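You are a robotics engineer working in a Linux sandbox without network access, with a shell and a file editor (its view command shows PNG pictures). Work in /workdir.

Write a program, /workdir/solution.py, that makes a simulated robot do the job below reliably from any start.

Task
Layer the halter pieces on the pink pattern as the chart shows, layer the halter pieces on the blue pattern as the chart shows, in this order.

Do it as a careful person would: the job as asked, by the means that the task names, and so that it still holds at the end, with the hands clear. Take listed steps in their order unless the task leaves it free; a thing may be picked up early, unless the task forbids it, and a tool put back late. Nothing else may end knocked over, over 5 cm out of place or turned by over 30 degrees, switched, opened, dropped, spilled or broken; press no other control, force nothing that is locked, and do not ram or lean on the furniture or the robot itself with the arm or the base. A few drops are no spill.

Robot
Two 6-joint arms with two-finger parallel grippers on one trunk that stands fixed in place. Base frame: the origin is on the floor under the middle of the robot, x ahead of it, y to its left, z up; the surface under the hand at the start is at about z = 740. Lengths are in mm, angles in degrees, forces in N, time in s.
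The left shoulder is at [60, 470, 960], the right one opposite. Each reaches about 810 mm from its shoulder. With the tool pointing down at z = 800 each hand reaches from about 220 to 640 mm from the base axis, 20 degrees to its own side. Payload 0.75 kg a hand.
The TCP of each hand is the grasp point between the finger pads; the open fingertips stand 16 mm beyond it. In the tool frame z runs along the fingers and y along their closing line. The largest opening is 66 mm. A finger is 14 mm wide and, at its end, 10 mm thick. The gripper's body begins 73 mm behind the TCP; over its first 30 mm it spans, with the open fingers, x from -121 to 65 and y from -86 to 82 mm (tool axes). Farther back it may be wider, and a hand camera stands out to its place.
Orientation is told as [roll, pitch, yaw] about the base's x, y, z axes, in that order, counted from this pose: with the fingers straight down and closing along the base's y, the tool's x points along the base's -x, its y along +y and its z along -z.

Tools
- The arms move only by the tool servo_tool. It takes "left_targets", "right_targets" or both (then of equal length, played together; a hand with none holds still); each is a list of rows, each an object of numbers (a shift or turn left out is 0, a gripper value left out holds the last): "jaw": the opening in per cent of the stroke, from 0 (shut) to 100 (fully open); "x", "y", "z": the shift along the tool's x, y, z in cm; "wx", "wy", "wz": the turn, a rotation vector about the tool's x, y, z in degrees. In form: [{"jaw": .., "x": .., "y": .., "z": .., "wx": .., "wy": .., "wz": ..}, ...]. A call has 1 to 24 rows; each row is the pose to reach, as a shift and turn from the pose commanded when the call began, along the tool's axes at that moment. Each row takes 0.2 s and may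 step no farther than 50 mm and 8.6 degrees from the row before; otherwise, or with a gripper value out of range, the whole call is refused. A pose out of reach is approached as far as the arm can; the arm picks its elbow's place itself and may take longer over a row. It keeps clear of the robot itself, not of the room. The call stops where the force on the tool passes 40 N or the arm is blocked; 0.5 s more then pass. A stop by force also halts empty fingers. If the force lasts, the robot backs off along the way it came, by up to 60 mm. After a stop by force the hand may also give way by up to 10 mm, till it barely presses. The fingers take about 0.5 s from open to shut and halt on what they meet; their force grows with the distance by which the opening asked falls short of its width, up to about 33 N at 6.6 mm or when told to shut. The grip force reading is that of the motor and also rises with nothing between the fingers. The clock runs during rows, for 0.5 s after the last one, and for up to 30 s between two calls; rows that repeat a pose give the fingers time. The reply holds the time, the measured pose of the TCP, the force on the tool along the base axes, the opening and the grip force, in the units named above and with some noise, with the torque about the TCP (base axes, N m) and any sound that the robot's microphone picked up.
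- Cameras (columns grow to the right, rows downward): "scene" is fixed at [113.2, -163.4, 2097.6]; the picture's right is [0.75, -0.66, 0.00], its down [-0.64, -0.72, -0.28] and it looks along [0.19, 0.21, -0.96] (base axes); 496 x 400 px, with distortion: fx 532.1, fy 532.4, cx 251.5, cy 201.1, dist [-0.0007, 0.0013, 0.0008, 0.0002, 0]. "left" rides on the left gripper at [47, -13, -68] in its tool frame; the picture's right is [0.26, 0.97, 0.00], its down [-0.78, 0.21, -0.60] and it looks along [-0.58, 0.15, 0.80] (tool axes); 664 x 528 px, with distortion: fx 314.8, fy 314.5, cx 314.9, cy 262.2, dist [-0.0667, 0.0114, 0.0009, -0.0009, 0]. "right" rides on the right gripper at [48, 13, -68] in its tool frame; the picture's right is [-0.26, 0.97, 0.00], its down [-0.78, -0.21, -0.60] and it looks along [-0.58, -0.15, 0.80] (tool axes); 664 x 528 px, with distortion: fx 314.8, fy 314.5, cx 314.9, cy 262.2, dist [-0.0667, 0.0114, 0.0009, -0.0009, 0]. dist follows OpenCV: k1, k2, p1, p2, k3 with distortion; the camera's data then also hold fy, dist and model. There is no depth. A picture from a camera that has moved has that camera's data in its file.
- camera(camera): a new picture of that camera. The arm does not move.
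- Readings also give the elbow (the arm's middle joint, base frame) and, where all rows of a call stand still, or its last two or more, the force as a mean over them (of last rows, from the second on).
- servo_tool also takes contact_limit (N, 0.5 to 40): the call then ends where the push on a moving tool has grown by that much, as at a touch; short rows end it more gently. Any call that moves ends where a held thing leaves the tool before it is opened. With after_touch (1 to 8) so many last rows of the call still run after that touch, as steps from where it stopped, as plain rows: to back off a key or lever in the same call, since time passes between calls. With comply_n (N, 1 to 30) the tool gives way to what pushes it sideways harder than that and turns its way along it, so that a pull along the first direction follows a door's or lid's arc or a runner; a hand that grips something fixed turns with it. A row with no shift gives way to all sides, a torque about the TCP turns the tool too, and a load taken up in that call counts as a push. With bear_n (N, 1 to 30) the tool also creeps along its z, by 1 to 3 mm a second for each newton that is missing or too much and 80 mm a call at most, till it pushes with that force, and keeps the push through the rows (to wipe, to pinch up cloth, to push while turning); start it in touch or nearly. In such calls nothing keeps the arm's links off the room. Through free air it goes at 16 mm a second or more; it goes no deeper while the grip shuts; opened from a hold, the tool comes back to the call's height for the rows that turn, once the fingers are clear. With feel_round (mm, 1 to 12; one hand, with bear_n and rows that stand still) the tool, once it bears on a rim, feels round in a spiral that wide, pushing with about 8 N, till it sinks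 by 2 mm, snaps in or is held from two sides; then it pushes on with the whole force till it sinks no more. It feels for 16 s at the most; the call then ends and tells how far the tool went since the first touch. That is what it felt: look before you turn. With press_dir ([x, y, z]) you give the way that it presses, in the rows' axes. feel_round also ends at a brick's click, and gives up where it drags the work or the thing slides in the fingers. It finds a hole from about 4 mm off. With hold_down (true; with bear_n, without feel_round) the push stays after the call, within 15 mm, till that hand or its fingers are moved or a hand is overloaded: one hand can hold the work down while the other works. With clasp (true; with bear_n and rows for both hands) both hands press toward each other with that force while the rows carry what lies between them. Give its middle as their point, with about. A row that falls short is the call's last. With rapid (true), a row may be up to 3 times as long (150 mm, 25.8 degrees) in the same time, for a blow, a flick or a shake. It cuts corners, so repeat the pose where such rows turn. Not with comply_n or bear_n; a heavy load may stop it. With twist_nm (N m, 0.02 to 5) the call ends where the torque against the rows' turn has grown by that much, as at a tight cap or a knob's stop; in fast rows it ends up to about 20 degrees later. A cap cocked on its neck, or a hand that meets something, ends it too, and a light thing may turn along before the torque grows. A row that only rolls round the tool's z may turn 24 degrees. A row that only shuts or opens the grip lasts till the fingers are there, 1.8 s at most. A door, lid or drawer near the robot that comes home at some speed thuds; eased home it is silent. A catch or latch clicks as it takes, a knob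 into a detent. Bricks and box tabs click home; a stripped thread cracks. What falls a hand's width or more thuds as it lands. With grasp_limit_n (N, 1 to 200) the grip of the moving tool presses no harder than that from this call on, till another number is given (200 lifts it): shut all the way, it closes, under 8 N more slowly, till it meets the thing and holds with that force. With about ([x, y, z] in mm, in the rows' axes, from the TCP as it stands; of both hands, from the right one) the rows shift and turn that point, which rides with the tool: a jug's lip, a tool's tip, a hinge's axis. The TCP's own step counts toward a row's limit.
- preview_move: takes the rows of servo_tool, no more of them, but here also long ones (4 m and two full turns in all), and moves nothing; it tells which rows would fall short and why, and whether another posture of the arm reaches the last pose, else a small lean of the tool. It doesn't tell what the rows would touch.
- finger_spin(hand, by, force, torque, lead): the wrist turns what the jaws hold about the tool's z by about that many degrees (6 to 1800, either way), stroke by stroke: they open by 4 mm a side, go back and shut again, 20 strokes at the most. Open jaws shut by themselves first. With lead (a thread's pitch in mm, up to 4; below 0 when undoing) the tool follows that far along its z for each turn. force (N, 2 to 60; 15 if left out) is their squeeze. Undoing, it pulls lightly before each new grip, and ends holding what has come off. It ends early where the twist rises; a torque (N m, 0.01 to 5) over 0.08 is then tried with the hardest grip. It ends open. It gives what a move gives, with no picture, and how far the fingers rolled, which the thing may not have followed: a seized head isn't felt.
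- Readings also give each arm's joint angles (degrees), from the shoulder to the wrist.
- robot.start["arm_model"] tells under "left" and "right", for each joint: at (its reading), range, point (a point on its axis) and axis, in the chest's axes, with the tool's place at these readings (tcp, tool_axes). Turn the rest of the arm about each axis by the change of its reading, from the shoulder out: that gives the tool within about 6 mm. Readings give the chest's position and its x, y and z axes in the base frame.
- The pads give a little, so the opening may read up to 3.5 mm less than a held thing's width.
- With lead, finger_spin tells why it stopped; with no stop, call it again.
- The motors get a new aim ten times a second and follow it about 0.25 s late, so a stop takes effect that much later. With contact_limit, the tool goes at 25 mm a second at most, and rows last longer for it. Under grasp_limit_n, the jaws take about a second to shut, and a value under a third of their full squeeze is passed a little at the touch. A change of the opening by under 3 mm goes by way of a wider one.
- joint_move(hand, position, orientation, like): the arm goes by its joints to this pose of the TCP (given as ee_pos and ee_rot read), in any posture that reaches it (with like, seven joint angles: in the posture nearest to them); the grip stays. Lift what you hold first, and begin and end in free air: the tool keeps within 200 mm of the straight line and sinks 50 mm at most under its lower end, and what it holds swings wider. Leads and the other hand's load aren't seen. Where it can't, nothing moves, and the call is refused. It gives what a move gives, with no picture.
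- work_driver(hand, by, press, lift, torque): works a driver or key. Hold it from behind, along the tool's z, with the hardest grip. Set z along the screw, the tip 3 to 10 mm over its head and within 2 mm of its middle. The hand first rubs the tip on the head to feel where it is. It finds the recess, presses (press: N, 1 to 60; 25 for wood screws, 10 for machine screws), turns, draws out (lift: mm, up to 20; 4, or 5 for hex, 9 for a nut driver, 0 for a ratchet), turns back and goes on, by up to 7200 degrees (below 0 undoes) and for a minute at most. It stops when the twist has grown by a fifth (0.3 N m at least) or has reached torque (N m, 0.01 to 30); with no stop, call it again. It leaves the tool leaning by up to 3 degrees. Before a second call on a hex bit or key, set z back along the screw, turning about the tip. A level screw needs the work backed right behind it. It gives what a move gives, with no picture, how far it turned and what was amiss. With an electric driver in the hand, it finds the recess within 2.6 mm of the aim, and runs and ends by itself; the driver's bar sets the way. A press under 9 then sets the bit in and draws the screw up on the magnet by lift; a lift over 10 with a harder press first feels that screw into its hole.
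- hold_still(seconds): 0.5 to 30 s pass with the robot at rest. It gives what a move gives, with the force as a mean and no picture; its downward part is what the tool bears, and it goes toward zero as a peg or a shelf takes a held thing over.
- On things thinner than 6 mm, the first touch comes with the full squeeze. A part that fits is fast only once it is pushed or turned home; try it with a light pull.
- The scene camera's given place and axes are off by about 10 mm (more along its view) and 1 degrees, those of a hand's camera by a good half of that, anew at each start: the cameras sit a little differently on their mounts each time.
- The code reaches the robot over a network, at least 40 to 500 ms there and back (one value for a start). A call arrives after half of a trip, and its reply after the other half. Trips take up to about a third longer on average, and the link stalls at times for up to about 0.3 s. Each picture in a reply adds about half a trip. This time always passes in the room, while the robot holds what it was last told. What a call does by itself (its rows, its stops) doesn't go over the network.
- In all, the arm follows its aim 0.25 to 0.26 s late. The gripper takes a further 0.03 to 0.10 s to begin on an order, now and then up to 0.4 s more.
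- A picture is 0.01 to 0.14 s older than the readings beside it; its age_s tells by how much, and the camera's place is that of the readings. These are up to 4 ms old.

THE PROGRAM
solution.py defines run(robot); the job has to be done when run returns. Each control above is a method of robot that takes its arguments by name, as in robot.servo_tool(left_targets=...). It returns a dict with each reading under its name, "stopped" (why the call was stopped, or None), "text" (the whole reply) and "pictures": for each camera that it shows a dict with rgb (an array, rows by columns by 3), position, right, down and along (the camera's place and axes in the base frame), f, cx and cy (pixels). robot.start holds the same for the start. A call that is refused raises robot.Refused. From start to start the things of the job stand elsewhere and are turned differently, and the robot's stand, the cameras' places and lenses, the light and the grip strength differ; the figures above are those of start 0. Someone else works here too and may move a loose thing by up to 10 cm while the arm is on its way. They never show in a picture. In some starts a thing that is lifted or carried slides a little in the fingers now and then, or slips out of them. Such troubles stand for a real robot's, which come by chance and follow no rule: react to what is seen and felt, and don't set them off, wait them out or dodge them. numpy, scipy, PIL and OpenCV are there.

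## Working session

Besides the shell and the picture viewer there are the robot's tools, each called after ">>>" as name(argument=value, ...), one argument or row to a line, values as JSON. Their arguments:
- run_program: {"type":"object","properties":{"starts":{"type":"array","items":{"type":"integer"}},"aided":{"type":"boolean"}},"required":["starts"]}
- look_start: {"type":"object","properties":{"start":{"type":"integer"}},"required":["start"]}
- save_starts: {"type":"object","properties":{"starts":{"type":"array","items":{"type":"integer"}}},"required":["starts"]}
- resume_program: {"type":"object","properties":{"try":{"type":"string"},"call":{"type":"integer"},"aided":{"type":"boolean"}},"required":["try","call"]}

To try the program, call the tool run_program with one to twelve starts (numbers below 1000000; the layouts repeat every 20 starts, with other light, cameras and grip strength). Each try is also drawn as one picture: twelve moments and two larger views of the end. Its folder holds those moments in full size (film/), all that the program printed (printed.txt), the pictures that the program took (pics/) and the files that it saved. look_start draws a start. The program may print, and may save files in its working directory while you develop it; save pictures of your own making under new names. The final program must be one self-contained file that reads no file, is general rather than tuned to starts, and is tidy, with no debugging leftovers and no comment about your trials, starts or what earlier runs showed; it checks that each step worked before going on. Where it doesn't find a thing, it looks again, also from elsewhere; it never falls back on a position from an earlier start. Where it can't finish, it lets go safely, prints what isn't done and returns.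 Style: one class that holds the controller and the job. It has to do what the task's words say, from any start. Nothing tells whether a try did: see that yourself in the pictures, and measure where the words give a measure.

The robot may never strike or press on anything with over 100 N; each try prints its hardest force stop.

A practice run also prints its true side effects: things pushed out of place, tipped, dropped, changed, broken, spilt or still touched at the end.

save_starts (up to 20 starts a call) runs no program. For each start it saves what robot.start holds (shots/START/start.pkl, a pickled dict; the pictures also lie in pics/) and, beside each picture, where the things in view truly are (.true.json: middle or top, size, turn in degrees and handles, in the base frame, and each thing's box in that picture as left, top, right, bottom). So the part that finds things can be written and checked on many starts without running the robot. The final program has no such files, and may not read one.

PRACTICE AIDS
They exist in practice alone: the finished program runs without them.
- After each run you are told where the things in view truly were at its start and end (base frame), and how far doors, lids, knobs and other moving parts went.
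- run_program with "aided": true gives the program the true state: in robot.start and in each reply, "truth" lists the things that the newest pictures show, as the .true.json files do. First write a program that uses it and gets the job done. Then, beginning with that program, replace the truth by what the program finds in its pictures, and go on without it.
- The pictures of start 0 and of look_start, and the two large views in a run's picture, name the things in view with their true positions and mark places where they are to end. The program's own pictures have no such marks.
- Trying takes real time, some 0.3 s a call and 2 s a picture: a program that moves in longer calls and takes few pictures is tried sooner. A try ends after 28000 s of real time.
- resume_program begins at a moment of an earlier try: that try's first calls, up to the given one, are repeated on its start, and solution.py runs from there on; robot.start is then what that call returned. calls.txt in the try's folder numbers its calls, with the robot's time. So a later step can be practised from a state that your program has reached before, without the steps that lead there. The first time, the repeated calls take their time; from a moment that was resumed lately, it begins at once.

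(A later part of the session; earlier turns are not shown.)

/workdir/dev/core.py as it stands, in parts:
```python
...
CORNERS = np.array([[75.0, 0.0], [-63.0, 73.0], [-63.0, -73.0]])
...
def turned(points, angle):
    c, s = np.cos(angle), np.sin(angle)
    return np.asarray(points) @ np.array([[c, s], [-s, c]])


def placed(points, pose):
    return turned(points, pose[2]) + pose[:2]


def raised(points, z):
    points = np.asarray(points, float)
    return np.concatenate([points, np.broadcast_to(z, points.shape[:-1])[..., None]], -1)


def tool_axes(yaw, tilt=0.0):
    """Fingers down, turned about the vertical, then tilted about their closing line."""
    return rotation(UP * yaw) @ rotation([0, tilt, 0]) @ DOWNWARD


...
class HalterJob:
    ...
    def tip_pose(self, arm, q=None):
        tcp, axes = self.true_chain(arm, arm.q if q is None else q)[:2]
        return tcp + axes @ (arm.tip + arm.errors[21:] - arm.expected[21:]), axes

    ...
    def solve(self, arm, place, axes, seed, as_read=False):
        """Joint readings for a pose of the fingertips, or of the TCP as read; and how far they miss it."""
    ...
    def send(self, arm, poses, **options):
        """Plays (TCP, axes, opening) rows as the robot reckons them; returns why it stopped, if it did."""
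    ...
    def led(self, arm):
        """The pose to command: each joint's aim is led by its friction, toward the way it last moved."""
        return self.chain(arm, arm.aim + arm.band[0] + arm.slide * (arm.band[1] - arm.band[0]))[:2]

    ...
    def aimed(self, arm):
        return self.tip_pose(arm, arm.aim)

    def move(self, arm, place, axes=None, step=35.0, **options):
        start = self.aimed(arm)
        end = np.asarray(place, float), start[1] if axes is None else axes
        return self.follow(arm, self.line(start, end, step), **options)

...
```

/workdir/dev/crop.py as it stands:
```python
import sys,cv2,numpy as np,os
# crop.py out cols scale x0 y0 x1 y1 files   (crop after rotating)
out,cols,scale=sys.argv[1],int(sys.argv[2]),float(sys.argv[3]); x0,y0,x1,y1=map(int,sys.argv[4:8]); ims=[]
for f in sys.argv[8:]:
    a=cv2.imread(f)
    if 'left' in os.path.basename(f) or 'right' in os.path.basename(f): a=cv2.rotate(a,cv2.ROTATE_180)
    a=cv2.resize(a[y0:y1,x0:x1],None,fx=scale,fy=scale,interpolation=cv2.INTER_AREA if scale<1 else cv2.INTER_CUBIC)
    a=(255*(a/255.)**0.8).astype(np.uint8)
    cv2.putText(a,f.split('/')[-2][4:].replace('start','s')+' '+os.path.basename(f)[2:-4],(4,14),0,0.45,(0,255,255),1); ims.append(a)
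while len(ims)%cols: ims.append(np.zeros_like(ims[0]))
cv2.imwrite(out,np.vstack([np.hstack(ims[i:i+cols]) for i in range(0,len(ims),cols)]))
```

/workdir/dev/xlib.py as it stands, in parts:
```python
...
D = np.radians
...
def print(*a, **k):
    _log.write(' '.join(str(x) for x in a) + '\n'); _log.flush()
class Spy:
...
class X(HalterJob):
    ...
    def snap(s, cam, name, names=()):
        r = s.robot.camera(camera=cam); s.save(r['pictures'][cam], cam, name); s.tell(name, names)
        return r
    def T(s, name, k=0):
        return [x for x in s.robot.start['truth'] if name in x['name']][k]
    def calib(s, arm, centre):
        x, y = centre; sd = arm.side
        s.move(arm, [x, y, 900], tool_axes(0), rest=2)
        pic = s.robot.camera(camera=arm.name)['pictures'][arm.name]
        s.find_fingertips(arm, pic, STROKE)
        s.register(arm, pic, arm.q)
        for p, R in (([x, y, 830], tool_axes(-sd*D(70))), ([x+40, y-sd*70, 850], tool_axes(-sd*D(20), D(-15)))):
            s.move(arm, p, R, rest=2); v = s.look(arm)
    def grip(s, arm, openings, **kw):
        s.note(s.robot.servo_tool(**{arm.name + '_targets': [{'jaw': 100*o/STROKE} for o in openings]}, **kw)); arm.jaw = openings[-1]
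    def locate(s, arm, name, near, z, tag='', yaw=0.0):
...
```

>>> run_program(
  starts=[1,3,4,5,6,8],
  aided=true,
)

```text
start 1: the program crashed; ended at 66 s after 37 calls; force stops 1, the hardest at 40 N; side effects: ht gold is still touched; picture: runs/009_start1/film.png
truly, at the start (base frame, mm): gold piece middle [330.0, 316.0, 750.0]; gold piece middle [505.0, -30.0, 750.0]; mesh piece middle [471.0, 143.0, 750.0]; mesh piece middle [294.0, -376.0, 750.0]; lining piece middle [295.0, -30.0, 750.0]; lining piece middle [470.0, -203.0, 750.0]; triangle cup middle [476.0, 316.0, 763.0]; triangle cup middle [476.0, -376.0, 763.0]; pink pattern middle [312.0, 143.0, 751.0], turned -90.0 degrees; blue pattern middle [312.0, -203.0, 751.0], turned -90.0 degrees; green work board middle [400.0, -30.0, 744.0], turned -90.0 degrees; black thumb nut middle [715.0, -230.0, 1175.0], turned -90.0 degrees; black thumb nut middle [715.0, -290.0, 1175.0], turned -90.0 degrees; chart middle [754.0, -207.0, 873.0], turned -85.0 degrees; winder bed middle [760.0, -30.0, 1200.0], turned -90.0 degrees
truly, at the end (base frame, mm): gold piece middle [338.0, 350.0, 888.0]; gold piece middle [505.0, -30.0, 750.0]; mesh piece middle [471.0, 143.0, 750.0]; mesh piece middle [294.0, -376.0, 750.0]; lining piece middle [295.0, -30.0, 750.0]; lining piece middle [470.0, -203.0, 750.0]; triangle cup middle [476.0, 316.0, 763.0]; triangle cup middle [476.0, -376.0, 763.0]; pink pattern middle [312.0, 143.0, 751.0], turned -90.0 degrees; blue pattern middle [312.0, -203.0, 751.0], turned -90.0 degrees; green work board middle [400.0, -30.0, 744.0], turned -90.0 degrees; chart middle [754.0, -207.0, 873.0], turned -85.0 degrees
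Traceback (most recent call last):
  File "solution.py", line 566, in run
    r = take(Rr, 'gold', 1, 0, None, small())
  File "solution.py", line 533, in take
    pose, top = s.locate(arm, name, near - [30*(near[0] > 450), 0], 751)
                ~~~~~~~~^^^^^^^^^^^^^^^^^^^^^^^^^^^^^^^^^^^^^^^^^^^^^^^^
  File "solution.py", line 485, in locate
    s.move(arm, raised(np.asarray(near) + turned([25, 0], yaw), 900), tool_axes(yaw, D(5)), jaw=STROKE, rest=2); v = s.look(arm)
    ~~~~~~^^^^^^^^^^^^^^^^^^^^^^^^^^^^^^^^^^^^^^^^^^^^^^^^^^^^^^^^^^^^^^^^^^^^^^^^^^^^^^^^^^^^^^^^^^^^^^^^^^^^^
  File "solution.py", line 261, in move
    return self.follow(arm, self.line(start, end, step), **options)
           ~~~~~~~~~~~^^^^^^^^^^^^^^^^^^^^^^^^^^^^^^^^^^^^^^^^^^^^^
  File "solution.py", line 239, in follow
    raise GiveUp(f"the {arm.name} hand cannot reach {np.round(place)}")
<run_path>.GiveUp: the right hand cannot reach [478. -52. 900.]

start 3: the program crashed; ended at 64 s after 37 calls; force stops 1, the hardest at 40 N; side effects: none; picture: runs/009_start3/film.png
truly, at the start (base frame, mm): gold piece middle [330.0, 316.0, 750.0]; gold piece middle [505.0, -30.0, 750.0]; mesh piece middle [471.0, 143.0, 750.0]; mesh piece middle [294.0, -376.0, 750.0]; lining piece middle [295.0, -30.0, 750.0]; lining piece middle [470.0, -203.0, 750.0]; triangle cup middle [476.0, 316.0, 763.0]; triangle cup middle [476.0, -376.0, 763.0]; pink pattern middle [312.0, 143.0, 751.0], turned -90.0 degrees; blue pattern middle [312.0, -203.0, 751.0], turned -90.0 degrees; green work board middle [400.0, -30.0, 744.0], turned -90.0 degrees; black thumb nut middle [715.0, -230.0, 1175.0], turned -90.0 degrees; black thumb nut middle [715.0, -290.0, 1175.0], turned -90.0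 degrees
truly, at the end (base frame, mm): gold piece middle [341.0, 133.0, 760.0]; gold piece middle [505.0, -30.0, 750.0]; mesh piece middle [471.0, 143.0, 750.0]; mesh piece middle [294.0, -376.0, 750.0]; lining piece middle [295.0, -30.0, 750.0]; lining piece middle [471.0, -203.0, 750.0]; triangle cup middle [476.0, 316.0, 763.0]; triangle cup middle [476.0, -376.0, 763.0]; pink pattern middle [312.0, 143.0, 751.0], turned -90.0 degrees; blue pattern middle [312.0, -203.0, 751.0], turned -90.0 degrees; green work board middle [400.0, -30.0, 744.0], turned -90.0 degrees; chart middle [716.0, -222.0, 873.0], turned -88.0 degrees
Traceback (most recent call last):
  File "solution.py", line 566, in run
    r = take(Rr, 'gold', 1, 0, None, small())
  File "solution.py", line 533, in take
    pose, top = s.locate(arm, name, near - [30*(near[0] > 450), 0], 751)
                ~~~~~~~~^^^^^^^^^^^^^^^^^^^^^^^^^^^^^^^^^^^^^^^^^^^^^^^^
  File "solution.py", line 485, in locate
    s.move(arm, raised(np.asarray(near) + turned([25, 0], yaw), 900), tool_axes(yaw, D(5)), jaw=STROKE, rest=2); v = s.look(arm)
    ~~~~~~^^^^^^^^^^^^^^^^^^^^^^^^^^^^^^^^^^^^^^^^^^^^^^^^^^^^^^^^^^^^^^^^^^^^^^^^^^^^^^^^^^^^^^^^^^^^^^^^^^^^^
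  File "solution.py", line 261, in move
    return self.follow(arm, self.line(start, end, step), **options)
           ~~~~~~~~~~~^^^^^^^^^^^^^^^^^^^^^^^^^^^^^^^^^^^^^^^^^^^^^
  File "solution.py", line 239, in follow
    raise GiveUp(f"the {arm.name} hand cannot reach {np.round(place)}")
<run_path>.GiveUp: the right hand cannot reach [478. -52. 900.]

start 4: the program crashed; ended at 67 s after 38 calls; force stops 1, the hardest at 40 N; side effects: ht gold is still touched; picture: runs/009_start4/film.png
truly, at the start (base frame, mm): gold piece middle [330.0, 316.0, 750.0]; gold piece middle [505.0, -30.0, 750.0]; mesh piece middle [471.0, 143.0, 750.0]; mesh piece middle [294.0, -376.0, 750.0]; lining piece middle [295.0, -30.0, 750.0]; lining piece middle [470.0, -203.0, 750.0]; triangle cup middle [476.0, 316.0, 763.0]; triangle cup middle [476.0, -376.0, 763.0]; pink pattern middle [312.0, 143.0, 751.0], turned -90.0 degrees; blue pattern middle [312.0, -203.0, 751.0], turned -90.0 degrees; green work board middle [400.0, -30.0, 744.0], turned -90.0 degrees; black thumb nut middle [715.0, -230.0, 1175.0], turned -90.0 degrees
truly, at the end (base frame, mm): gold piece middle [341.0, 355.0, 878.0]; gold piece middle [505.0, -30.0, 750.0]; mesh piece middle [471.0, 143.0, 750.0]; mesh piece middle [294.0, -376.0, 750.0]; lining piece middle [295.0, -30.0, 750.0]; lining piece middle [471.0, -203.0, 750.0]; triangle cup middle [476.0, 316.0, 763.0]; triangle cup middle [476.0, -376.0, 763.0]; pink pattern middle [312.0, 143.0, 751.0], turned -90.0 degrees; blue pattern middle [312.0, -203.0, 751.0], turned -90.0 degrees; green work board middle [400.0, -30.0, 744.0], turned -90.0 degrees; chart middle [740.0, -207.0, 873.0], turned -94.0 degrees
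Traceback (most recent call last):
  File "solution.py", line 566, in run
    r = take(Rr, 'gold', 1, 0, None, small())
  File "solution.py", line 533, in take
    pose, top = s.locate(arm, name, near - [30*(near[0] > 450), 0], 751)
                ~~~~~~~~^^^^^^^^^^^^^^^^^^^^^^^^^^^^^^^^^^^^^^^^^^^^^^^^
  File "solution.py", line 485, in locate
    s.move(arm, raised(np.asarray(near) + turned([25, 0], yaw), 900), tool_axes(yaw, D(5)), jaw=STROKE, rest=2); v = s.look(arm)
    ~~~~~~^^^^^^^^^^^^^^^^^^^^^^^^^^^^^^^^^^^^^^^^^^^^^^^^^^^^^^^^^^^^^^^^^^^^^^^^^^^^^^^^^^^^^^^^^^^^^^^^^^^^^
  File "solution.py", line 261, in move
    return self.follow(arm, self.line(start, end, step), **options)
           ~~~~~~~~~~~^^^^^^^^^^^^^^^^^^^^^^^^^^^^^^^^^^^^^^^^^^^^^
  File "solution.py", line 239, in follow
    raise GiveUp(f"the {arm.name} hand cannot reach {np.round(place)}")
<run_path>.GiveUp: the right hand cannot reach [478. -52. 900.]

start 5: the program crashed; ended at 62 s after 37 calls; force stops 1, the hardest at 40 N; side effects: ht gold is still touched; picture: runs/009_start5/film.png
truly, at the start (base frame, mm): gold piece middle [329.0, 316.0, 750.0]; gold piece middle [505.0, -30.0, 750.0]; mesh piece middle [471.0, 143.0, 750.0]; mesh piece middle [295.0, -376.0, 750.0]; lining piece middle [295.0, -30.0, 750.0]; lining piece middle [471.0, -203.0, 750.0]; triangle cup middle [476.0, 316.0, 763.0]; triangle cup middle [476.0, -376.0, 763.0]; pink pattern middle [312.0, 143.0, 751.0], turned -90.0 degrees; blue pattern middle [312.0, -203.0, 751.0], turned -90.0 degrees; green work board middle [400.0, -30.0, 744.0], turned -90.0 degrees; black thumb nut middle [715.0, -230.0, 1175.0], turned -90.0 degrees
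truly, at the end (base frame, mm): gold piece middle [328.0, 351.0, 882.0]; gold piece middle [505.0, -30.0, 750.0]; mesh piece middle [471.0, 143.0, 750.0]; mesh piece middle [295.0, -376.0, 750.0]; lining piece middle [295.0, -30.0, 750.0]; lining piece middle [471.0, -203.0, 750.0]; triangle cup middle [476.0, 316.0, 763.0]; triangle cup middle [476.0, -376.0, 763.0]; pink pattern middle [312.0, 143.0, 751.0], turned -90.0 degrees; blue pattern middle [312.0, -203.0, 751.0], turned -90.0 degrees; green work board middle [400.0, -30.0, 744.0], turned -90.0 degrees; chart middle [747.0, -241.0, 873.0], turned -96.0 degrees
Traceback (most recent call last):
  File "solution.py", line 566, in run
    r = take(Rr, 'gold', 1, 0, None, small())
  File "solution.py", line 533, in take
    pose, top = s.locate(arm, name, near - [30*(near[0] > 450), 0], 751)
                ~~~~~~~~^^^^^^^^^^^^^^^^^^^^^^^^^^^^^^^^^^^^^^^^^^^^^^^^
  File "solution.py", line 485, in locate
    s.move(arm, raised(np.asarray(near) + turned([25, 0], yaw), 900), tool_axes(yaw, D(5)), jaw=STROKE, rest=2); v = s.look(arm)
    ~~~~~~^^^^^^^^^^^^^^^^^^^^^^^^^^^^^^^^^^^^^^^^^^^^^^^^^^^^^^^^^^^^^^^^^^^^^^^^^^^^^^^^^^^^^^^^^^^^^^^^^^^^^
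  File "solution.py", line 261, in move
    return self.follow(arm, self.line(start, end, step), **options)
           ~~~~~~~~~~~^^^^^^^^^^^^^^^^^^^^^^^^^^^^^^^^^^^^^^^^^^^^^
  File "solution.py", line 239, in follow
    raise GiveUp(f"the {arm.name} hand cannot reach {np.round(place)}")
<run_path>.GiveUp: the right hand cannot reach [478. -52. 900.]

start 6: the program crashed; ended at 65 s after 36 calls; force stops 0; side effects: none; picture: runs/009_start6/film.png
truly, at the start (base frame, mm): gold piece middle [330.0, 316.0, 750.0]; gold piece middle [505.0, -30.0, 750.0]; mesh piece middle [471.0, 143.0, 750.0]; mesh piece middle [294.0, -376.0, 750.0]; lining piece middle [295.0, -30.0, 750.0]; lining piece middle [470.0, -203.0, 750.0]; triangle cup middle [476.0, 316.0, 763.0]; triangle cup middle [476.0, -376.0, 763.0]; pink pattern middle [312.0, 143.0, 751.0], turned -90.0 degrees; blue pattern middle [312.0, -203.0, 751.0], turned -90.0 degrees; green work board middle [400.0, -30.0, 744.0], turned -90.0 degrees
truly, at the end (base frame, mm): gold piece middle [337.0, 132.0, 753.0]; gold piece middle [505.0, -30.0, 750.0]; mesh piece middle [471.0, 143.0, 750.0]; mesh piece middle [294.0, -376.0, 750.0]; lining piece middle [295.0, -30.0, 750.0]; lining piece middle [471.0, -203.0, 750.0]; triangle cup middle [476.0, 316.0, 763.0]; triangle cup middle [476.0, -376.0, 763.0]; pink pattern middle [312.0, 143.0, 751.0], turned -90.0 degrees; blue pattern middle [312.0, -203.0, 751.0], turned -90.0 degrees; green work board middle [400.0, -30.0, 744.0], turned -90.0 degrees; chart middle [738.0, -247.0, 873.0], turned -88.0 degrees
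Traceback (most recent call last):
  File "solution.py", line 566, in run
    r = take(Rr, 'gold', 1, 0, None, small())
  File "solution.py", line 533, in take
    pose, top = s.locate(arm, name, near - [30*(near[0] > 450), 0], 751)
                ~~~~~~~~^^^^^^^^^^^^^^^^^^^^^^^^^^^^^^^^^^^^^^^^^^^^^^^^
  File "solution.py", line 485, in locate
    s.move(arm, raised(np.asarray(near) + turned([25, 0], yaw), 900), tool_axes(yaw, D(5)), jaw=STROKE, rest=2); v = s.look(arm)
    ~~~~~~^^^^^^^^^^^^^^^^^^^^^^^^^^^^^^^^^^^^^^^^^^^^^^^^^^^^^^^^^^^^^^^^^^^^^^^^^^^^^^^^^^^^^^^^^^^^^^^^^^^^^
  File "solution.py", line 261, in move
    return self.follow(arm, self.line(start, end, step), **options)
           ~~~~~~~~~~~^^^^^^^^^^^^^^^^^^^^^^^^^^^^^^^^^^^^^^^^^^^^^
  File "solution.py", line 239, in follow
    raise GiveUp(f"the {arm.name} hand cannot reach {np.round(place)}")
<run_path>.GiveUp: the right hand cannot reach [478. -52. 900.]

start 8: the program crashed; ended at 60 s after 37 calls; force stops 1, the hardest at 40 N; side effects: none; picture: runs/009_start8/film.png
truly, at the start (base frame, mm): gold piece middle [329.0, 316.0, 750.0]; gold piece middle [505.0, -30.0, 750.0]; mesh piece middle [471.0, 143.0, 750.0]; mesh piece middle [295.0, -376.0, 750.0]; lining piece middle [295.0, -30.0, 750.0]; lining piece middle [471.0, -203.0, 750.0]; triangle cup middle [476.0, 316.0, 763.0]; triangle cup middle [476.0, -376.0, 763.0]; pink pattern middle [312.0, 143.0, 751.0], turned -90.0 degrees; blue pattern middle [312.0, -203.0, 751.0], turned -90.0 degrees; green work board middle [400.0, -30.0, 744.0], turned -90.0 degrees; empty bobbin middle [715.0, 150.0, 1175.0], turned -90.0 degrees; brass thumb nut middle [715.0, 205.0, 1175.0], turned -90.0 degrees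; black thumb nut middle [715.0, -230.0, 1175.0], turned -90.0 degrees; tension spring middle [715.0, 260.0, 1177.0], turned -90.0 degrees; black thumb nut middle [715.0, -290.0, 1175.0], turned -90.0 degrees
truly, at the end (base frame, mm): gold piece middle [338.0, 138.0, 759.0]; gold piece middle [505.0, -30.0, 750.0]; mesh piece middle [471.0, 143.0, 750.0]; mesh piece middle [295.0, -376.0, 750.0]; lining piece middle [295.0, -30.0, 750.0]; lining piece middle [471.0, -203.0, 750.0]; triangle cup middle [476.0, 316.0, 763.0]; triangle cup middle [476.0, -376.0, 763.0]; pink pattern middle [312.0, 143.0, 751.0], turned -90.0 degrees; blue pattern middle [312.0, -203.0, 751.0], turned -90.0 degrees; green work board middle [400.0, -30.0, 744.0], turned -90.0 degrees; chart middle [729.0, -130.0, 873.0], turned -99.0 degrees
Traceback (most recent call last):
  File "solution.py", line 566, in run
    r = take(Rr, 'gold', 1, 0, None, small())
  File "solution.py", line 533, in take
    pose, top = s.locate(arm, name, near - [30*(near[0] > 450), 0], 751)
                ~~~~~~~~^^^^^^^^^^^^^^^^^^^^^^^^^^^^^^^^^^^^^^^^^^^^^^^^
  File "solution.py", line 485, in locate
    s.move(arm, raised(np.asarray(near) + turned([25, 0], yaw), 900), tool_axes(yaw, D(5)), jaw=STROKE, rest=2); v = s.look(arm)
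    ~~~~~~^^^^^^^^^^^^^^^^^^^^^^^^^^^^^^^^^^^^^^^^^^^^^^^^^^^^^^^^^^^^^^^^^^^^^^^^^^^^^^^^^^^^^^^^^^^^^^^^^^^^^
  File "solution.py", line 261, in move
    return self.follow(arm, self.line(start, end, step), **options)
           ~~~~~~~~~~~^^^^^^^^^^^^^^^^^^^^^^^^^^^^^^^^^^^^^^^^^^^^^
  File "solution.py", line 239, in follow
    raise GiveUp(f"the {arm.name} hand cannot reach {np.round(place)}")
<run_path>.GiveUp: the right hand cannot reach [478. -52. 900.]
```

```bash
cd /workdir; cat runs/009_start1/log.txt | cut -c1-170; for s in 3 4 5 6 8; do echo START $s; grep -E "==|shut|peeled gold|done (gold|mesh|lini)|lifted" runs/009_start$s/log.txt | sed 's/tip.*Fz//; s/\[\[.*\]\]//' | cut -c1-110 | tr '\n' ';' | sed 's/  */ /g; s/;== pinch/\n/g'; echo; done
```

```text
  piece [309.6 314. ] -180.0 (np.int64(89), np.int64(89)) top 750.0
== pinch gold 0 w 32 tail 8 F 3
  touch 754.1:4.8 750.8:4.5 750.2:5.7 749.1:7.5 749.1:8.1 xy [ 1.8 -1.7]
   text time_s: 42.9 left_ee_pos: [367.1, 363.4, 766.3] left_ee_rot: [0.7, -1.8, -3.9] left_wrist_force: [1.7, -1.2, 2.2] left_mean force: [-2.71, 1.72, 10.72
  shut ['0.9s 2.0mm 33.1N', '0.9s 2.0mm 32.3N']
  lifted   t=45 l tip [363.4 365.  770.1] miss [ 3.6 -1.7  5.9] Fz -6.9 open 2.0 32.9 
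== peel H 60 sweep True
   T peel1 gold [344, 237, 784] [[260, 238, 758], [398, 220, 778], [408, 254, 750], [260, 238, 758]] 825.0
  down     t=56 l tip [361.1  95.2 762.8] miss [ 1.4  3.4 -0.3] Fz 3.2 open 2.0 32.7 
   T peel2 gold [353, 111, 757] [[391, 71, 760], [427, 132, 752], [275, 148, 755], [295, 102, 761]] 777.0
   T peeled gold [334, 116, 861] [[287, 113, 805], [382, 78, 835], [362, 155, 882], [279, 133, 816]] 912.0
  piece [315.9 117.3] 161.3 (np.int64(33), np.int64(96)) top 912.0
START 3
== pinch gold 0 w 34 tail 6 F 6; shut ['0.9s 32.6mm 0.2N', '1.1s 1.9mm 33.4N']; lifted t=46 l -12.1 open 1.9 32.7 ;== peel H 40 sweep False; T peeled gold [341, 133, 760] 786.0;
START 4
== pinch gold 0 w 34 tail 6 F 6; shut ['1.0s 2.2mm 24.1N', '0.9s 2.2mm 24.0N']; lifted t=48 l -9.6 open 2.0 24.1 ;== peel H 25 sweep False; T peeled gold [346, 120, 850] 911.0;
START 5
== pinch gold 0 w 24 tail 8 F 3; shut ['0.8s 21.0mm 0.0N', '1.7s 7.8mm 20.2N', '0.7s 7.8mm 19.9N', '0.8s 7.7mm 19.9N']; lifted t=42 l -8.9 open 7.7 19.8 ;== peel H 60 sweep False; T peeled gold [329, 112, 855] 914.0;
START 6
== pinch gold 0 w 34 tail 6 F 6; shut ['1.1s 2.2mm 33.1N', '0.9s 2.2mm 33.3N']; lifted t=45 l -9.4 open 2.2 32.9 ;== peel H 40 sweep True; T peeled gold [337, 132, 753] 761.0;
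START 8
== pinch gold 0 w 34 tail 6 F 6; shut ['1.0s 2.3mm 26.4N', '0.8s 2.3mm 25.6N']; lifted t=43 l -10.5 open 1.9 26.6 ;== peel H 25 sweep False; T peeled gold [338, 138, 759] 780.0;
```

```bash
cd /workdir && python3 dev/crop.py tmp/a.png 6 0.6 130 150 664 528 runs/009_start{1,3,4,5,6,8}/x_00*.png runs/009_start{1,3,4,5,6,8}/x_01*.png runs/009_start{1,3,4,5,6,8}/x_02*.png; grep -h touch runs/009*/log.txt | cut -c1-150; grep -v "servo_tool$\|camera$" runs/009_start1/calls.txt | head -5
```

```text
  touch 754.1:4.8 750.8:4.5 750.2:5.7 749.1:7.5 749.1:8.1 xy [ 1.8 -1.7]
  touch 751.7:5.5 750.3:5.5 749.8:9.8 749.8:10.4 749.8:15.2 xy [-1.1  0.6]
  touch 753.7:5.6 751.3:5.3 749.5:5.6 749.2:5.1 749.0:9.2 748.9:12.9 xy [0.5 0.4]
  touch 751.8:6.0 750.2:6.9 750.2:9.2 xy [-1.7 -0.2]
  touch 752.5:5.4 750.7:5.4 749.8:5.9 749.5:9.1 749.5:12.4 xy [-2.3  0.6]
  touch 753.7:4.8 751.1:5.7 750.9:5.7 750.4:6.3 750.3:9.5 750.2:12.5 xy [-0.7 -0.3]
```

View /workdir/tmp/a.png

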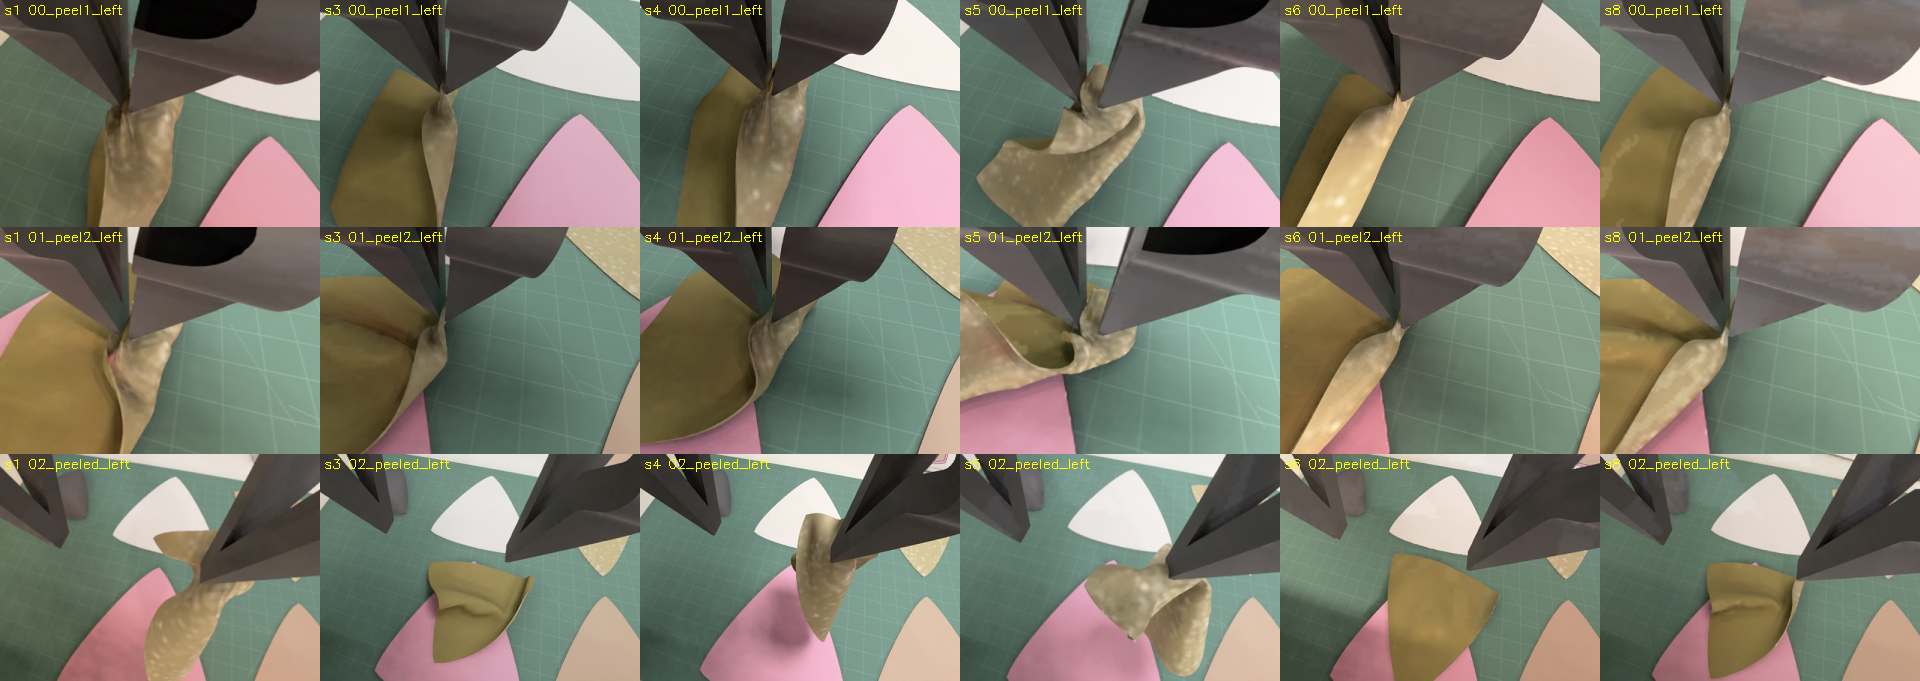

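```bash
cd /workdir && python3 dev/crop.py tmp/a1.png 3 1.8 360 210 640 480 runs/009_start{1,4,5}/x_02*.png;  python3 dev/crop.py tmp/a2.png 3 1.8 200 200 480 420 runs/009_start{1,4,6}/x_01*.png; python3 -c "
import cv2,numpy as np
cv2.imwrite('tmp/a.png',np.vstack([cv2.imread('tmp/a1.png'),cv2.imread('tmp/a2.png')]))"; cat runs/009_start1/printed.txt | head -3; cat runs/009_start1/calls.txt | tr '\n' ' ' | sed 's/ s servo_tool/S/g; s/ s camera/C/g'
```

```text
Traceback (most recent call last):
1 2.5S 2 2.7C 3 8.2S 4 8.4C 5 12.0S 6 12.2C 7 15.1S 8 15.2C 9 20.6S 10 20.7C 11 24.3S 12 24.5C 13 27.4S 14 27.6C 15 30.1S 16 30.3C 17 32.3S 18 34.0S 19 35.0S 20 36.1S 21 37.8S 22 38.8S 23 39.9S 24 41.0S 25 42.0S 26 42.9S 27 43.8S 28 45.4S 29 50.4S 30 50.6C 31 56.1S 32 56.3C 33 58.9S 34 60.6S 35 62.7S 36 62.9C 37 65.6S 
```

View /workdir/tmp/a.png

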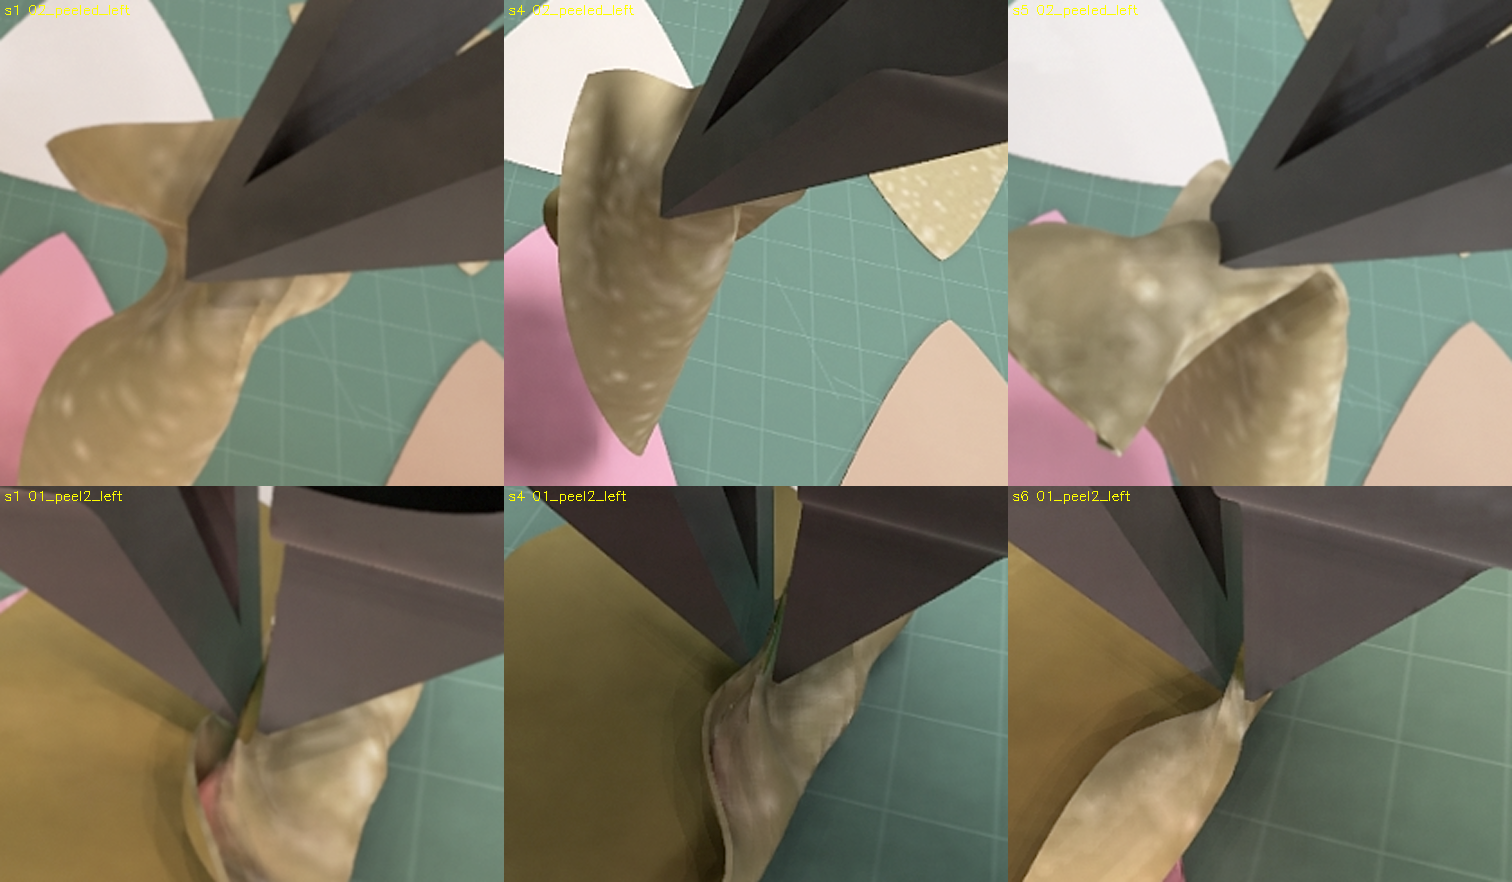

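```bash
cd /workdir && cat >> dev/xlib.py <<'EOF'
def _send(s, arm, poses, **o):
    r = HalterJob.send(s, arm, poses, **o)
    if r: print('  STOP', arm.name, s.state['time_s'], r[:110], s.tip_pose(arm)[0])
    return r
X.send = _send
def nudge(s, arm, delta):
    p, R = s.tip_pose(arm); q = s.solve(arm, p + delta, R, arm.q)[0]; arm.aim = arm.aim + q - arm.q
    s.send(arm, [(*s.led(arm), arm.jaw)]); return s.tip_pose(arm)[0] - p
X.nudge = nudge
def sink(s, arm, g, R, z, floor, extra=0):
    """down to height floor, or to a touch"""
    s.move(arm, raised(g, z+14), R, step=20, rest=1)
    s.move(arm, raised(g, z+8), R, step=4, rest=1)
    s.move(arm, raised(g, z+4), R, step=4, rest=1); rec = []; still = 0
    for k in range(16):
        now = s.tip_pose(arm)[0][2]; left = now - floor
        if left < 0.15: break
        step = min(max(0.6*(now - max(floor, z+0.5)), 0.7), left); d = s.nudge(arm, np.array([0, 0, -step]))
        rec.append(f"{s.tip_pose(arm)[0][2]:.1f}:{s.state[arm.name+'_wrist_force'][2]:.0f}")
        still = still + 1 if (-d[2] < 0.25*step and now < z + 2) else 0
        if still > extra: break
    print('   sink', ' '.join(rec), 'xy', s.tip_pose(arm)[0][:2] - g)
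    return s.tip_pose(arm)[0][2]
X.sink = sink
def run(robot):
    import traceback
    try: experiment(robot)
    except Exception: print(traceback.format_exc()[-500:])
EOF
cat > dev/e7.py <<'EOF'
def experiment(robot):
    s = X(Spy(robot)); L, Rr = s.arms['left'], s.arms['right']
    rng = np.random.default_rng(int(robot.start['pictures']['left']['rgb'].sum()))
    pk = np.array(s.T('pink')['centre'][:2]); bl = np.array(s.T('blue')['centre'][:2])
    s.calib(L, pk + [60, 60]); s.calib(Rr, bl + [60, -60])
    def top(arm, name, near):
        s.snap(arm.name, 'after')
        t = [x for x in s.robot.truth if name in x['name'] and np.linalg.norm(np.array(x['centre'][:2]) - near) < 80]
        return t[0]['top_z'] if t else 0
    for arm, name, k in ((L, 'gold', 0), (Rr, 'mesh', 1), (Rr, 'lining', 1), (Rr, 'lining', 0)):
        near = np.array(s.T(name, k)['centre'][:2]); R = tool_axes(-arm.side*D(90)); h = arm.name
        pose, tz = s.locate(arm, name, near - [30*(near[0] > 450), 0], 751)
        u = turned([1, 0], pose[2]); v = turned([0, 1], pose[2]); c = placed(CORNERS[0], pose)
        s.move(arm, raised(c - u*15 + v*40, 800), R, jaw=30, rest=0)
        mat = s.sink(arm, c - u*15 + v*40, R, 749, 740, 1)
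        s.move(arm, raised(c - u*15 + v*40, 765), rest=0)
        cl = s.sink(arm, c - u*45, R, 749, 740, 1); print('LEVEL', name, round(mat, 1), round(cl - mat, 1))
        s.move(arm, raised(c - u*45, 780), rest=1)
        for n in range(4):
            w = int(rng.choice([28, 34, 40])); tail = int(rng.choice([-4, 6, 14])); hh = rng.choice([-1, 0.3, 0.8, 1.3]); to = rng.choice([0, 1.0])
            g = c - u*(tail + w/2)
            s.move(arm, raised(g, 780), R, jaw=w, rest=0)
            z = s.sink(arm, g, R, mat, mat + hh if hh > 0 else 740, 1 if hh > 0 else 2)
            s.grip(arm, [to]); 
            if s.state[h+'_opening'] > 5: s.grip(arm, [to])
            o1 = s.state[h+'_opening']
            st = s.move(arm, raised(g - u*4, mat+22), step=6, rest=1); o2 = s.state[h+'_opening'], s.state[h+'_grasp_force']
            s.snap(h, f'{name}{n}'); t1 = [x['top_z'] for x in s.robot.truth if name in x['name'] and np.linalg.norm(np.array(x['centre'][:2]) - near) < 80]
            s.move(arm, raised(g, mat+6), step=6, rest=0); s.grip(arm, [45]); s.move(arm, raised(g, mat+45), step=10, rest=1)
            t2 = top(arm, name, near)
            print('TEST', name, 'w', w, 'tail', tail, 'h', hh, round(z - mat, 1), 'to', to, '|', o1, o2, 'up', t1, 'after', t2, 'STOP' if st else '')
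            if t2 > 753: break
            t = [x for x in s.robot.truth if name in x['name'] and np.linalg.norm(np.array(x['centre'][:2]) - near) < 80][0]
            cs = np.array(t['corners'])[:, :2]; c2 = cs[np.argmax(cs @ u)]; ce = np.array(t['centre'][:2])
            if np.linalg.norm(c2 - ce) < 88: print('TIPLOST'); break
            if n == 0: off = c - placed([92, 0], np.r_[near, pose[2]])
            c = c2 + off
        if t2 > 775 and arm is Rr: break
        s.move(arm, s.aimed(arm)[0] + [0, 0, 80], rest=0)
EOF
cat dev/core.py dev/xlib.py dev/e7.py > solution.py
```

```text
(no output)
```

>>> run_program(
  starts=[1,3,4,5,6],
  aided=true,
)

```text
start 1: the program ran to its end; ended at 260 s after 215 calls; force stops 1, the hardest at 40 N; side effects: none; picture: runs/010_start1/film.png
truly, at the start (base frame, mm): gold piece middle [330.0, 316.0, 750.0]; gold piece middle [505.0, -30.0, 750.0]; mesh piece middle [471.0, 143.0, 750.0]; mesh piece middle [294.0, -376.0, 750.0]; lining piece middle [295.0, -30.0, 750.0]; lining piece middle [470.0, -203.0, 750.0]; triangle cup middle [476.0, 316.0, 763.0]; triangle cup middle [476.0, -376.0, 763.0]; pink pattern middle [312.0, 143.0, 751.0], turned -90.0 degrees; blue pattern middle [312.0, -203.0, 751.0], turned -90.0 degrees; green work board middle [400.0, -30.0, 744.0], turned -90.0 degrees; black thumb nut middle [715.0, -230.0, 1175.0], turned -90.0 degrees; black thumb nut middle [715.0, -290.0, 1175.0], turned -90.0 degrees; chart middle [754.0, -207.0, 873.0], turned -85.0 degrees; winder bed middle [760.0, -30.0, 1200.0], turned -90.0 degrees
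truly, at the end (base frame, mm): gold piece middle [330.0, 316.0, 750.0]; gold piece middle [505.0, -30.0, 750.0]; mesh piece middle [471.0, 143.0, 750.0]; mesh piece middle [334.0, -385.0, 750.0]; lining piece middle [309.0, -27.0, 750.0]; lining piece middle [481.0, -189.0, 756.0]; triangle cup middle [476.0, 316.0, 763.0]; triangle cup middle [476.0, -376.0, 763.0]; pink pattern middle [312.0, 143.0, 751.0], turned -90.0 degrees; blue pattern middle [312.0, -203.0, 751.0], turned -90.0 degrees; green work board middle [400.0, -30.0, 744.0], turned -90.0 degrees; chart middle [754.0, -207.0, 873.0], turned -85.0 degrees

start 3: the program ran to its end; ended at 146 s after 122 calls; force stops 0; side effects: none; picture: runs/010_start3/film.png
truly, at the start (base frame, mm): gold piece middle [330.0, 316.0, 750.0]; gold piece middle [505.0, -30.0, 750.0]; mesh piece middle [471.0, 143.0, 750.0]; mesh piece middle [294.0, -376.0, 750.0]; lining piece middle [295.0, -30.0, 750.0]; lining piece middle [470.0, -203.0, 750.0]; triangle cup middle [476.0, 316.0, 763.0]; triangle cup middle [476.0, -376.0, 763.0]; pink pattern middle [312.0, 143.0, 751.0], turned -90.0 degrees; blue pattern middle [312.0, -203.0, 751.0], turned -90.0 degrees; green work board middle [400.0, -30.0, 744.0], turned -90.0 degrees; black thumb nut middle [715.0, -230.0, 1175.0], turned -90.0 degrees; black thumb nut middle [715.0, -290.0, 1175.0], turned -90.0 degrees
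truly, at the end (base frame, mm): gold piece middle [309.0, 321.0, 750.0]; gold piece middle [505.0, -30.0, 750.0]; mesh piece middle [471.0, 143.0, 750.0]; mesh piece middle [294.0, -376.0, 750.0]; lining piece middle [295.0, -30.0, 750.0]; lining piece middle [470.0, -203.0, 750.0]; triangle cup middle [476.0, 316.0, 763.0]; triangle cup middle [476.0, -376.0, 763.0]; pink pattern middle [312.0, 143.0, 751.0], turned -90.0 degrees; blue pattern middle [312.0, -203.0, 751.0], turned -90.0 degrees; green work board middle [400.0, -30.0, 744.0], turned -90.0 degrees; chart middle [716.0, -222.0, 873.0], turned -88.0 degrees; black thumb nut middle [715.0, -230.0, 1175.0], turned -90.0 degrees; black thumb nut middle [715.0, -290.0, 1175.0], turned -90.0 degrees

start 4: the program ran to its end; ended at 252 s after 191 calls; force stops 1, the hardest at 40 N; side effects: ht gold is still touched; ht lining is still touched; picture: runs/010_start4/film.png
truly, at the start (base frame, mm): gold piece middle [330.0, 316.0, 750.0]; gold piece middle [505.0, -30.0, 750.0]; mesh piece middle [471.0, 143.0, 750.0]; mesh piece middle [294.0, -376.0, 750.0]; lining piece middle [295.0, -30.0, 750.0]; lining piece middle [470.0, -203.0, 750.0]; triangle cup middle [476.0, 316.0, 763.0]; triangle cup middle [476.0, -376.0, 763.0]; pink pattern middle [312.0, 143.0, 751.0], turned -90.0 degrees; blue pattern middle [312.0, -203.0, 751.0], turned -90.0 degrees; green work board middle [400.0, -30.0, 744.0], turned -90.0 degrees; black thumb nut middle [715.0, -230.0, 1175.0], turned -90.0 degrees
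truly, at the end (base frame, mm): gold piece middle [237.0, 309.0, 818.0]; gold piece middle [505.0, -30.0, 750.0]; mesh piece middle [471.0, 143.0, 750.0]; mesh piece middle [296.0, -376.0, 750.0]; lining piece middle [314.0, -35.0, 774.0]; lining piece middle [476.0, -216.0, 750.0]; triangle cup middle [476.0, 316.0, 763.0]; triangle cup middle [476.0, -376.0, 763.0]; pink pattern middle [312.0, 143.0, 751.0], turned -90.0 degrees; blue pattern middle [312.0, -203.0, 751.0], turned -90.0 degrees; green work board middle [400.0, -30.0, 744.0], turned -90.0 degrees; chart middle [740.0, -207.0, 873.0], turned -94.0 degrees

start 5: the program ran to its end; ended at 182 s after 155 calls; force stops 2, the hardest at 40 N; side effects: ht lining is still touched; picture: runs/010_start5/film.png
truly, at the start (base frame, mm): gold piece middle [329.0, 316.0, 750.0]; gold piece middle [505.0, -30.0, 750.0]; mesh piece middle [471.0, 143.0, 750.0]; mesh piece middle [295.0, -376.0, 750.0]; lining piece middle [295.0, -30.0, 750.0]; lining piece middle [471.0, -203.0, 750.0]; triangle cup middle [476.0, 316.0, 763.0]; triangle cup middle [476.0, -376.0, 763.0]; pink pattern middle [312.0, 143.0, 751.0], turned -90.0 degrees; blue pattern middle [312.0, -203.0, 751.0], turned -90.0 degrees; green work board middle [400.0, -30.0, 744.0], turned -90.0 degrees; black thumb nut middle [715.0, -230.0, 1175.0], turned -90.0 degrees
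truly, at the end (base frame, mm): gold piece middle [303.0, 323.0, 751.0]; gold piece middle [506.0, -30.0, 750.0]; mesh piece middle [471.0, 143.0, 750.0]; mesh piece middle [315.0, -358.0, 752.0]; lining piece middle [295.0, -30.0, 750.0]; lining piece middle [489.0, -190.0, 771.0]; triangle cup middle [476.0, 316.0, 763.0]; triangle cup middle [476.0, -376.0, 763.0]; pink pattern middle [312.0, 143.0, 751.0], turned -90.0 degrees; blue pattern middle [312.0, -203.0, 751.0], turned -90.0 degrees; chart middle [747.0, -241.0, 873.0], turned -96.0 degrees; green work board middle [400.0, -30.0, 744.0], turned -90.0 degrees; black thumb nut middle [715.0, -230.0, 1175.0], turned -90.0 degrees; enamel mug middle [815.0, -550.0, 780.0], turned -50.0 degrees

start 6: the program ran to its end; ended at 123 s after 90 calls; force stops 2, the hardest at 40 N; side effects: none; picture: runs/010_start6/film.png
truly, at the start (base frame, mm): gold piece middle [330.0, 316.0, 750.0]; gold piece middle [505.0, -30.0, 750.0]; mesh piece middle [471.0, 143.0, 750.0]; mesh piece middle [294.0, -376.0, 750.0]; lining piece middle [295.0, -30.0, 750.0]; lining piece middle [470.0, -203.0, 750.0]; triangle cup middle [476.0, 316.0, 763.0]; triangle cup middle [476.0, -376.0, 763.0]; pink pattern middle [312.0, 143.0, 751.0], turned -90.0 degrees; blue pattern middle [312.0, -203.0, 751.0], turned -90.0 degrees; green work board middle [400.0, -30.0, 744.0], turned -90.0 degrees
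truly, at the end (base frame, mm): gold piece middle [319.0, 312.0, 750.0]; gold piece middle [506.0, -30.0, 750.0]; mesh piece middle [471.0, 143.0, 750.0]; mesh piece middle [307.0, -364.0, 778.0]; lining piece middle [295.0, -30.0, 750.0]; lining piece middle [471.0, -203.0, 750.0]; triangle cup middle [476.0, 316.0, 763.0]; triangle cup middle [476.0, -376.0, 763.0]; pink pattern middle [312.0, 143.0, 751.0], turned -90.0 degrees; blue pattern middle [312.0, -203.0, 751.0], turned -90.0 degrees; green work board middle [400.0, -30.0, 744.0], turned -90.0 degrees; chart middle [738.0, -247.0, 873.0], turned -88.0 degrees
```

```bash
cd /workdir; head -9 runs/010_start1/log.txt | cut -c1-170; grep -hE "LEVEL" runs/010*/log.txt | tr '\n' ';'; grep -hE "STOP |Error|Give|TIPL" runs/010*/log.txt | cut -c1-170| head; grep -h TEST runs/010*/log.txt | sort -k9,9g | cut -c6-
```

```text
  piece [309.7 314. ] 180.0 (np.int64(88), np.int64(88)) top 750.0
   sink 750.9:6 750.8:6 750.7:6 xy [-0.7  0.8]
   sink 750.7:6 750.4:7 750.1:12 750.0:12 749.8:18 xy [0.2 1.2]
LEVEL gold 750.7 -0.8
   sink 752.2:3 752.4:2 xy [-2.7  1.3]
TEST gold w 28 tail 14 h 1.3 1.8 to 1.0 | 0.0 (0.0, 24.4) up [750.0] after 750.0 
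   sink 752.6:6 751.9:6 xy [-0.4  0.6]
TEST gold w 28 tail 14 h 1.3 1.2 to 0.0 | 0.0 (0.0, 25.7) up [750.0] after 750.0 
   sink 753.0:6 752.2:7 751.1:6 xy [-2.2  1.6]
LEVEL gold 750.7 -0.8;LEVEL mesh 749.6 1.2;LEVEL lining 749.9 1.0;LEVEL lining 749.7 1.2;LEVEL gold 749.9 0.9;LEVEL gold 748.8 0.0;LEVEL mesh 749.1 1.4;LEVEL lining 749.0 1.5;LEVEL lining 748.9 1.1;LEVEL gold 750.2 0.0;LEVEL mesh 749.2 1.5;LEVEL lining 749.9 -0.2;LEVEL gold 749.9 0.8;LEVEL mesh 750.3 0.8;  STOP right 133.1 stopped in row 1 (right hand): the force on the tool passed its limit at 40 N (the readings are from after the [ 339.5 -379.7  750.8]
    raise GiveUp(f"the {arm.name} hand cannot reach {np.round(place)}")
<run_path>.GiveUp: the left hand cannot reach [ 11. 527. 676.]
  STOP left 57.2 stopped in row 2 (left hand): the force on the tool passed its limit at 40 N (the readings are from after the  [282.5 312.4 751.1]
TIPLOST
  STOP left 48.1 stopped in row 2 (left hand): the force on the tool passed its limit at 40 N (the readings are from after the  [285.9 316.7 753.5]
  STOP right 152.3 stopped in row 3 (right hand): the force on the tool passed its limit at 40 N (the readings are from after the [ 523.3 -200.9  757.6]
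  STOP right 95.6 stopped in row 1 (right hand): the force on the tool passed its limit at 40 N (the readings are from after the [ 339.9 -378.5  751. ]
mesh w 40 tail 6 h -1.0 -0.2 to 0.0 | 3.0 (3.0, 9.8) up [799.0] after 818.0 
lining w 34 tail 6 h 0.3 -0.1 to 1.0 | 12.8 (12.7, 24.2) up [790.0] after 810.0 
lining w 28 tail -4 h 0.3 0.1 to 1.0 | 0.0 (0.0, 19.2) up [750.0] after 750.0 
gold w 28 tail 14 h 0.8 0.5 to 0.0 | 0.3 (0.3, 25.8) up [750.0] after 750.0 
gold w 34 tail 6 h 1.3 1.0 to 0.0 | 1.9 (1.9, 33.0) up [779.0] after 756.0 
gold w 28 tail 14 h 1.3 1.2 to 0.0 | 0.0 (0.0, 25.7) up [750.0] after 750.0 
gold w 34 tail -4 h -1.0 1.2 to 0.0 | 2.1 (2.1, 33.1) up [783.0] after 753.0 
lining w 34 tail 6 h 0.8 1.2 to 0.0 | 1.9 (1.9, 30.4) up [780.0] after 770.0 
lining w 34 tail 14 h 1.3 1.4 to 1.0 | 2.9 (2.3, 2.7) up [781.0] after 756.0 
lining w 40 tail 14 h 1.3 1.4 to 0.0 | 3.4 (2.5, 5.2) up [784.0] after 757.0 
mesh w 28 tail -4 h 1.3 1.4 to 1.0 | 0.1 (0.1, 18.0) up [750.0] after 750.0 
mesh w 40 tail 6 h 1.3 1.4 to 0.0 | 2.8 (2.6, 32.8) up [799.0] after 758.0 
mesh w 28 tail 14 h 1.3 1.5 to 1.0 | 0.0 (0.0, 15.8) up [752.0] after 752.0 
gold w 40 tail -4 h 1.3 1.6 to 0.0 | 0.0 (0.0, 25.4) up [750.0] after 750.0 
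lining w 40 tail 14 h -1.0 1.6 to 0.0 | 2.8 (2.1, 6.8) up [782.0] after 804.0 
gold w 34 tail 14 h 0.3 1.7 to 1.0 | 2.8 (2.2, 20.5) up [789.0] after 762.0 
mesh w 40 tail 14 h 0.3 1.7 to 0.0 | 6.2 (1.8, 21.3) up [782.0] after 762.0 
gold w 28 tail 14 h 1.3 1.8 to 1.0 | 0.0 (0.0, 24.4) up [750.0] after 750.0 
gold w 28 tail -4 h 0.8 3.2 to 0.0 | 2.6 (2.6, 24.2) up [814.0] after 799.0 
gold w 34 tail 6 h 1.3 6.2 to 1.0 | 0.1 (0.1, 25.8) up [753.0] after 753.0 
gold w 40 tail 6 h -1.0 7.0 to 0.0 | 0.0 (0.0, 25.8) up [753.0] after 753.0 
```

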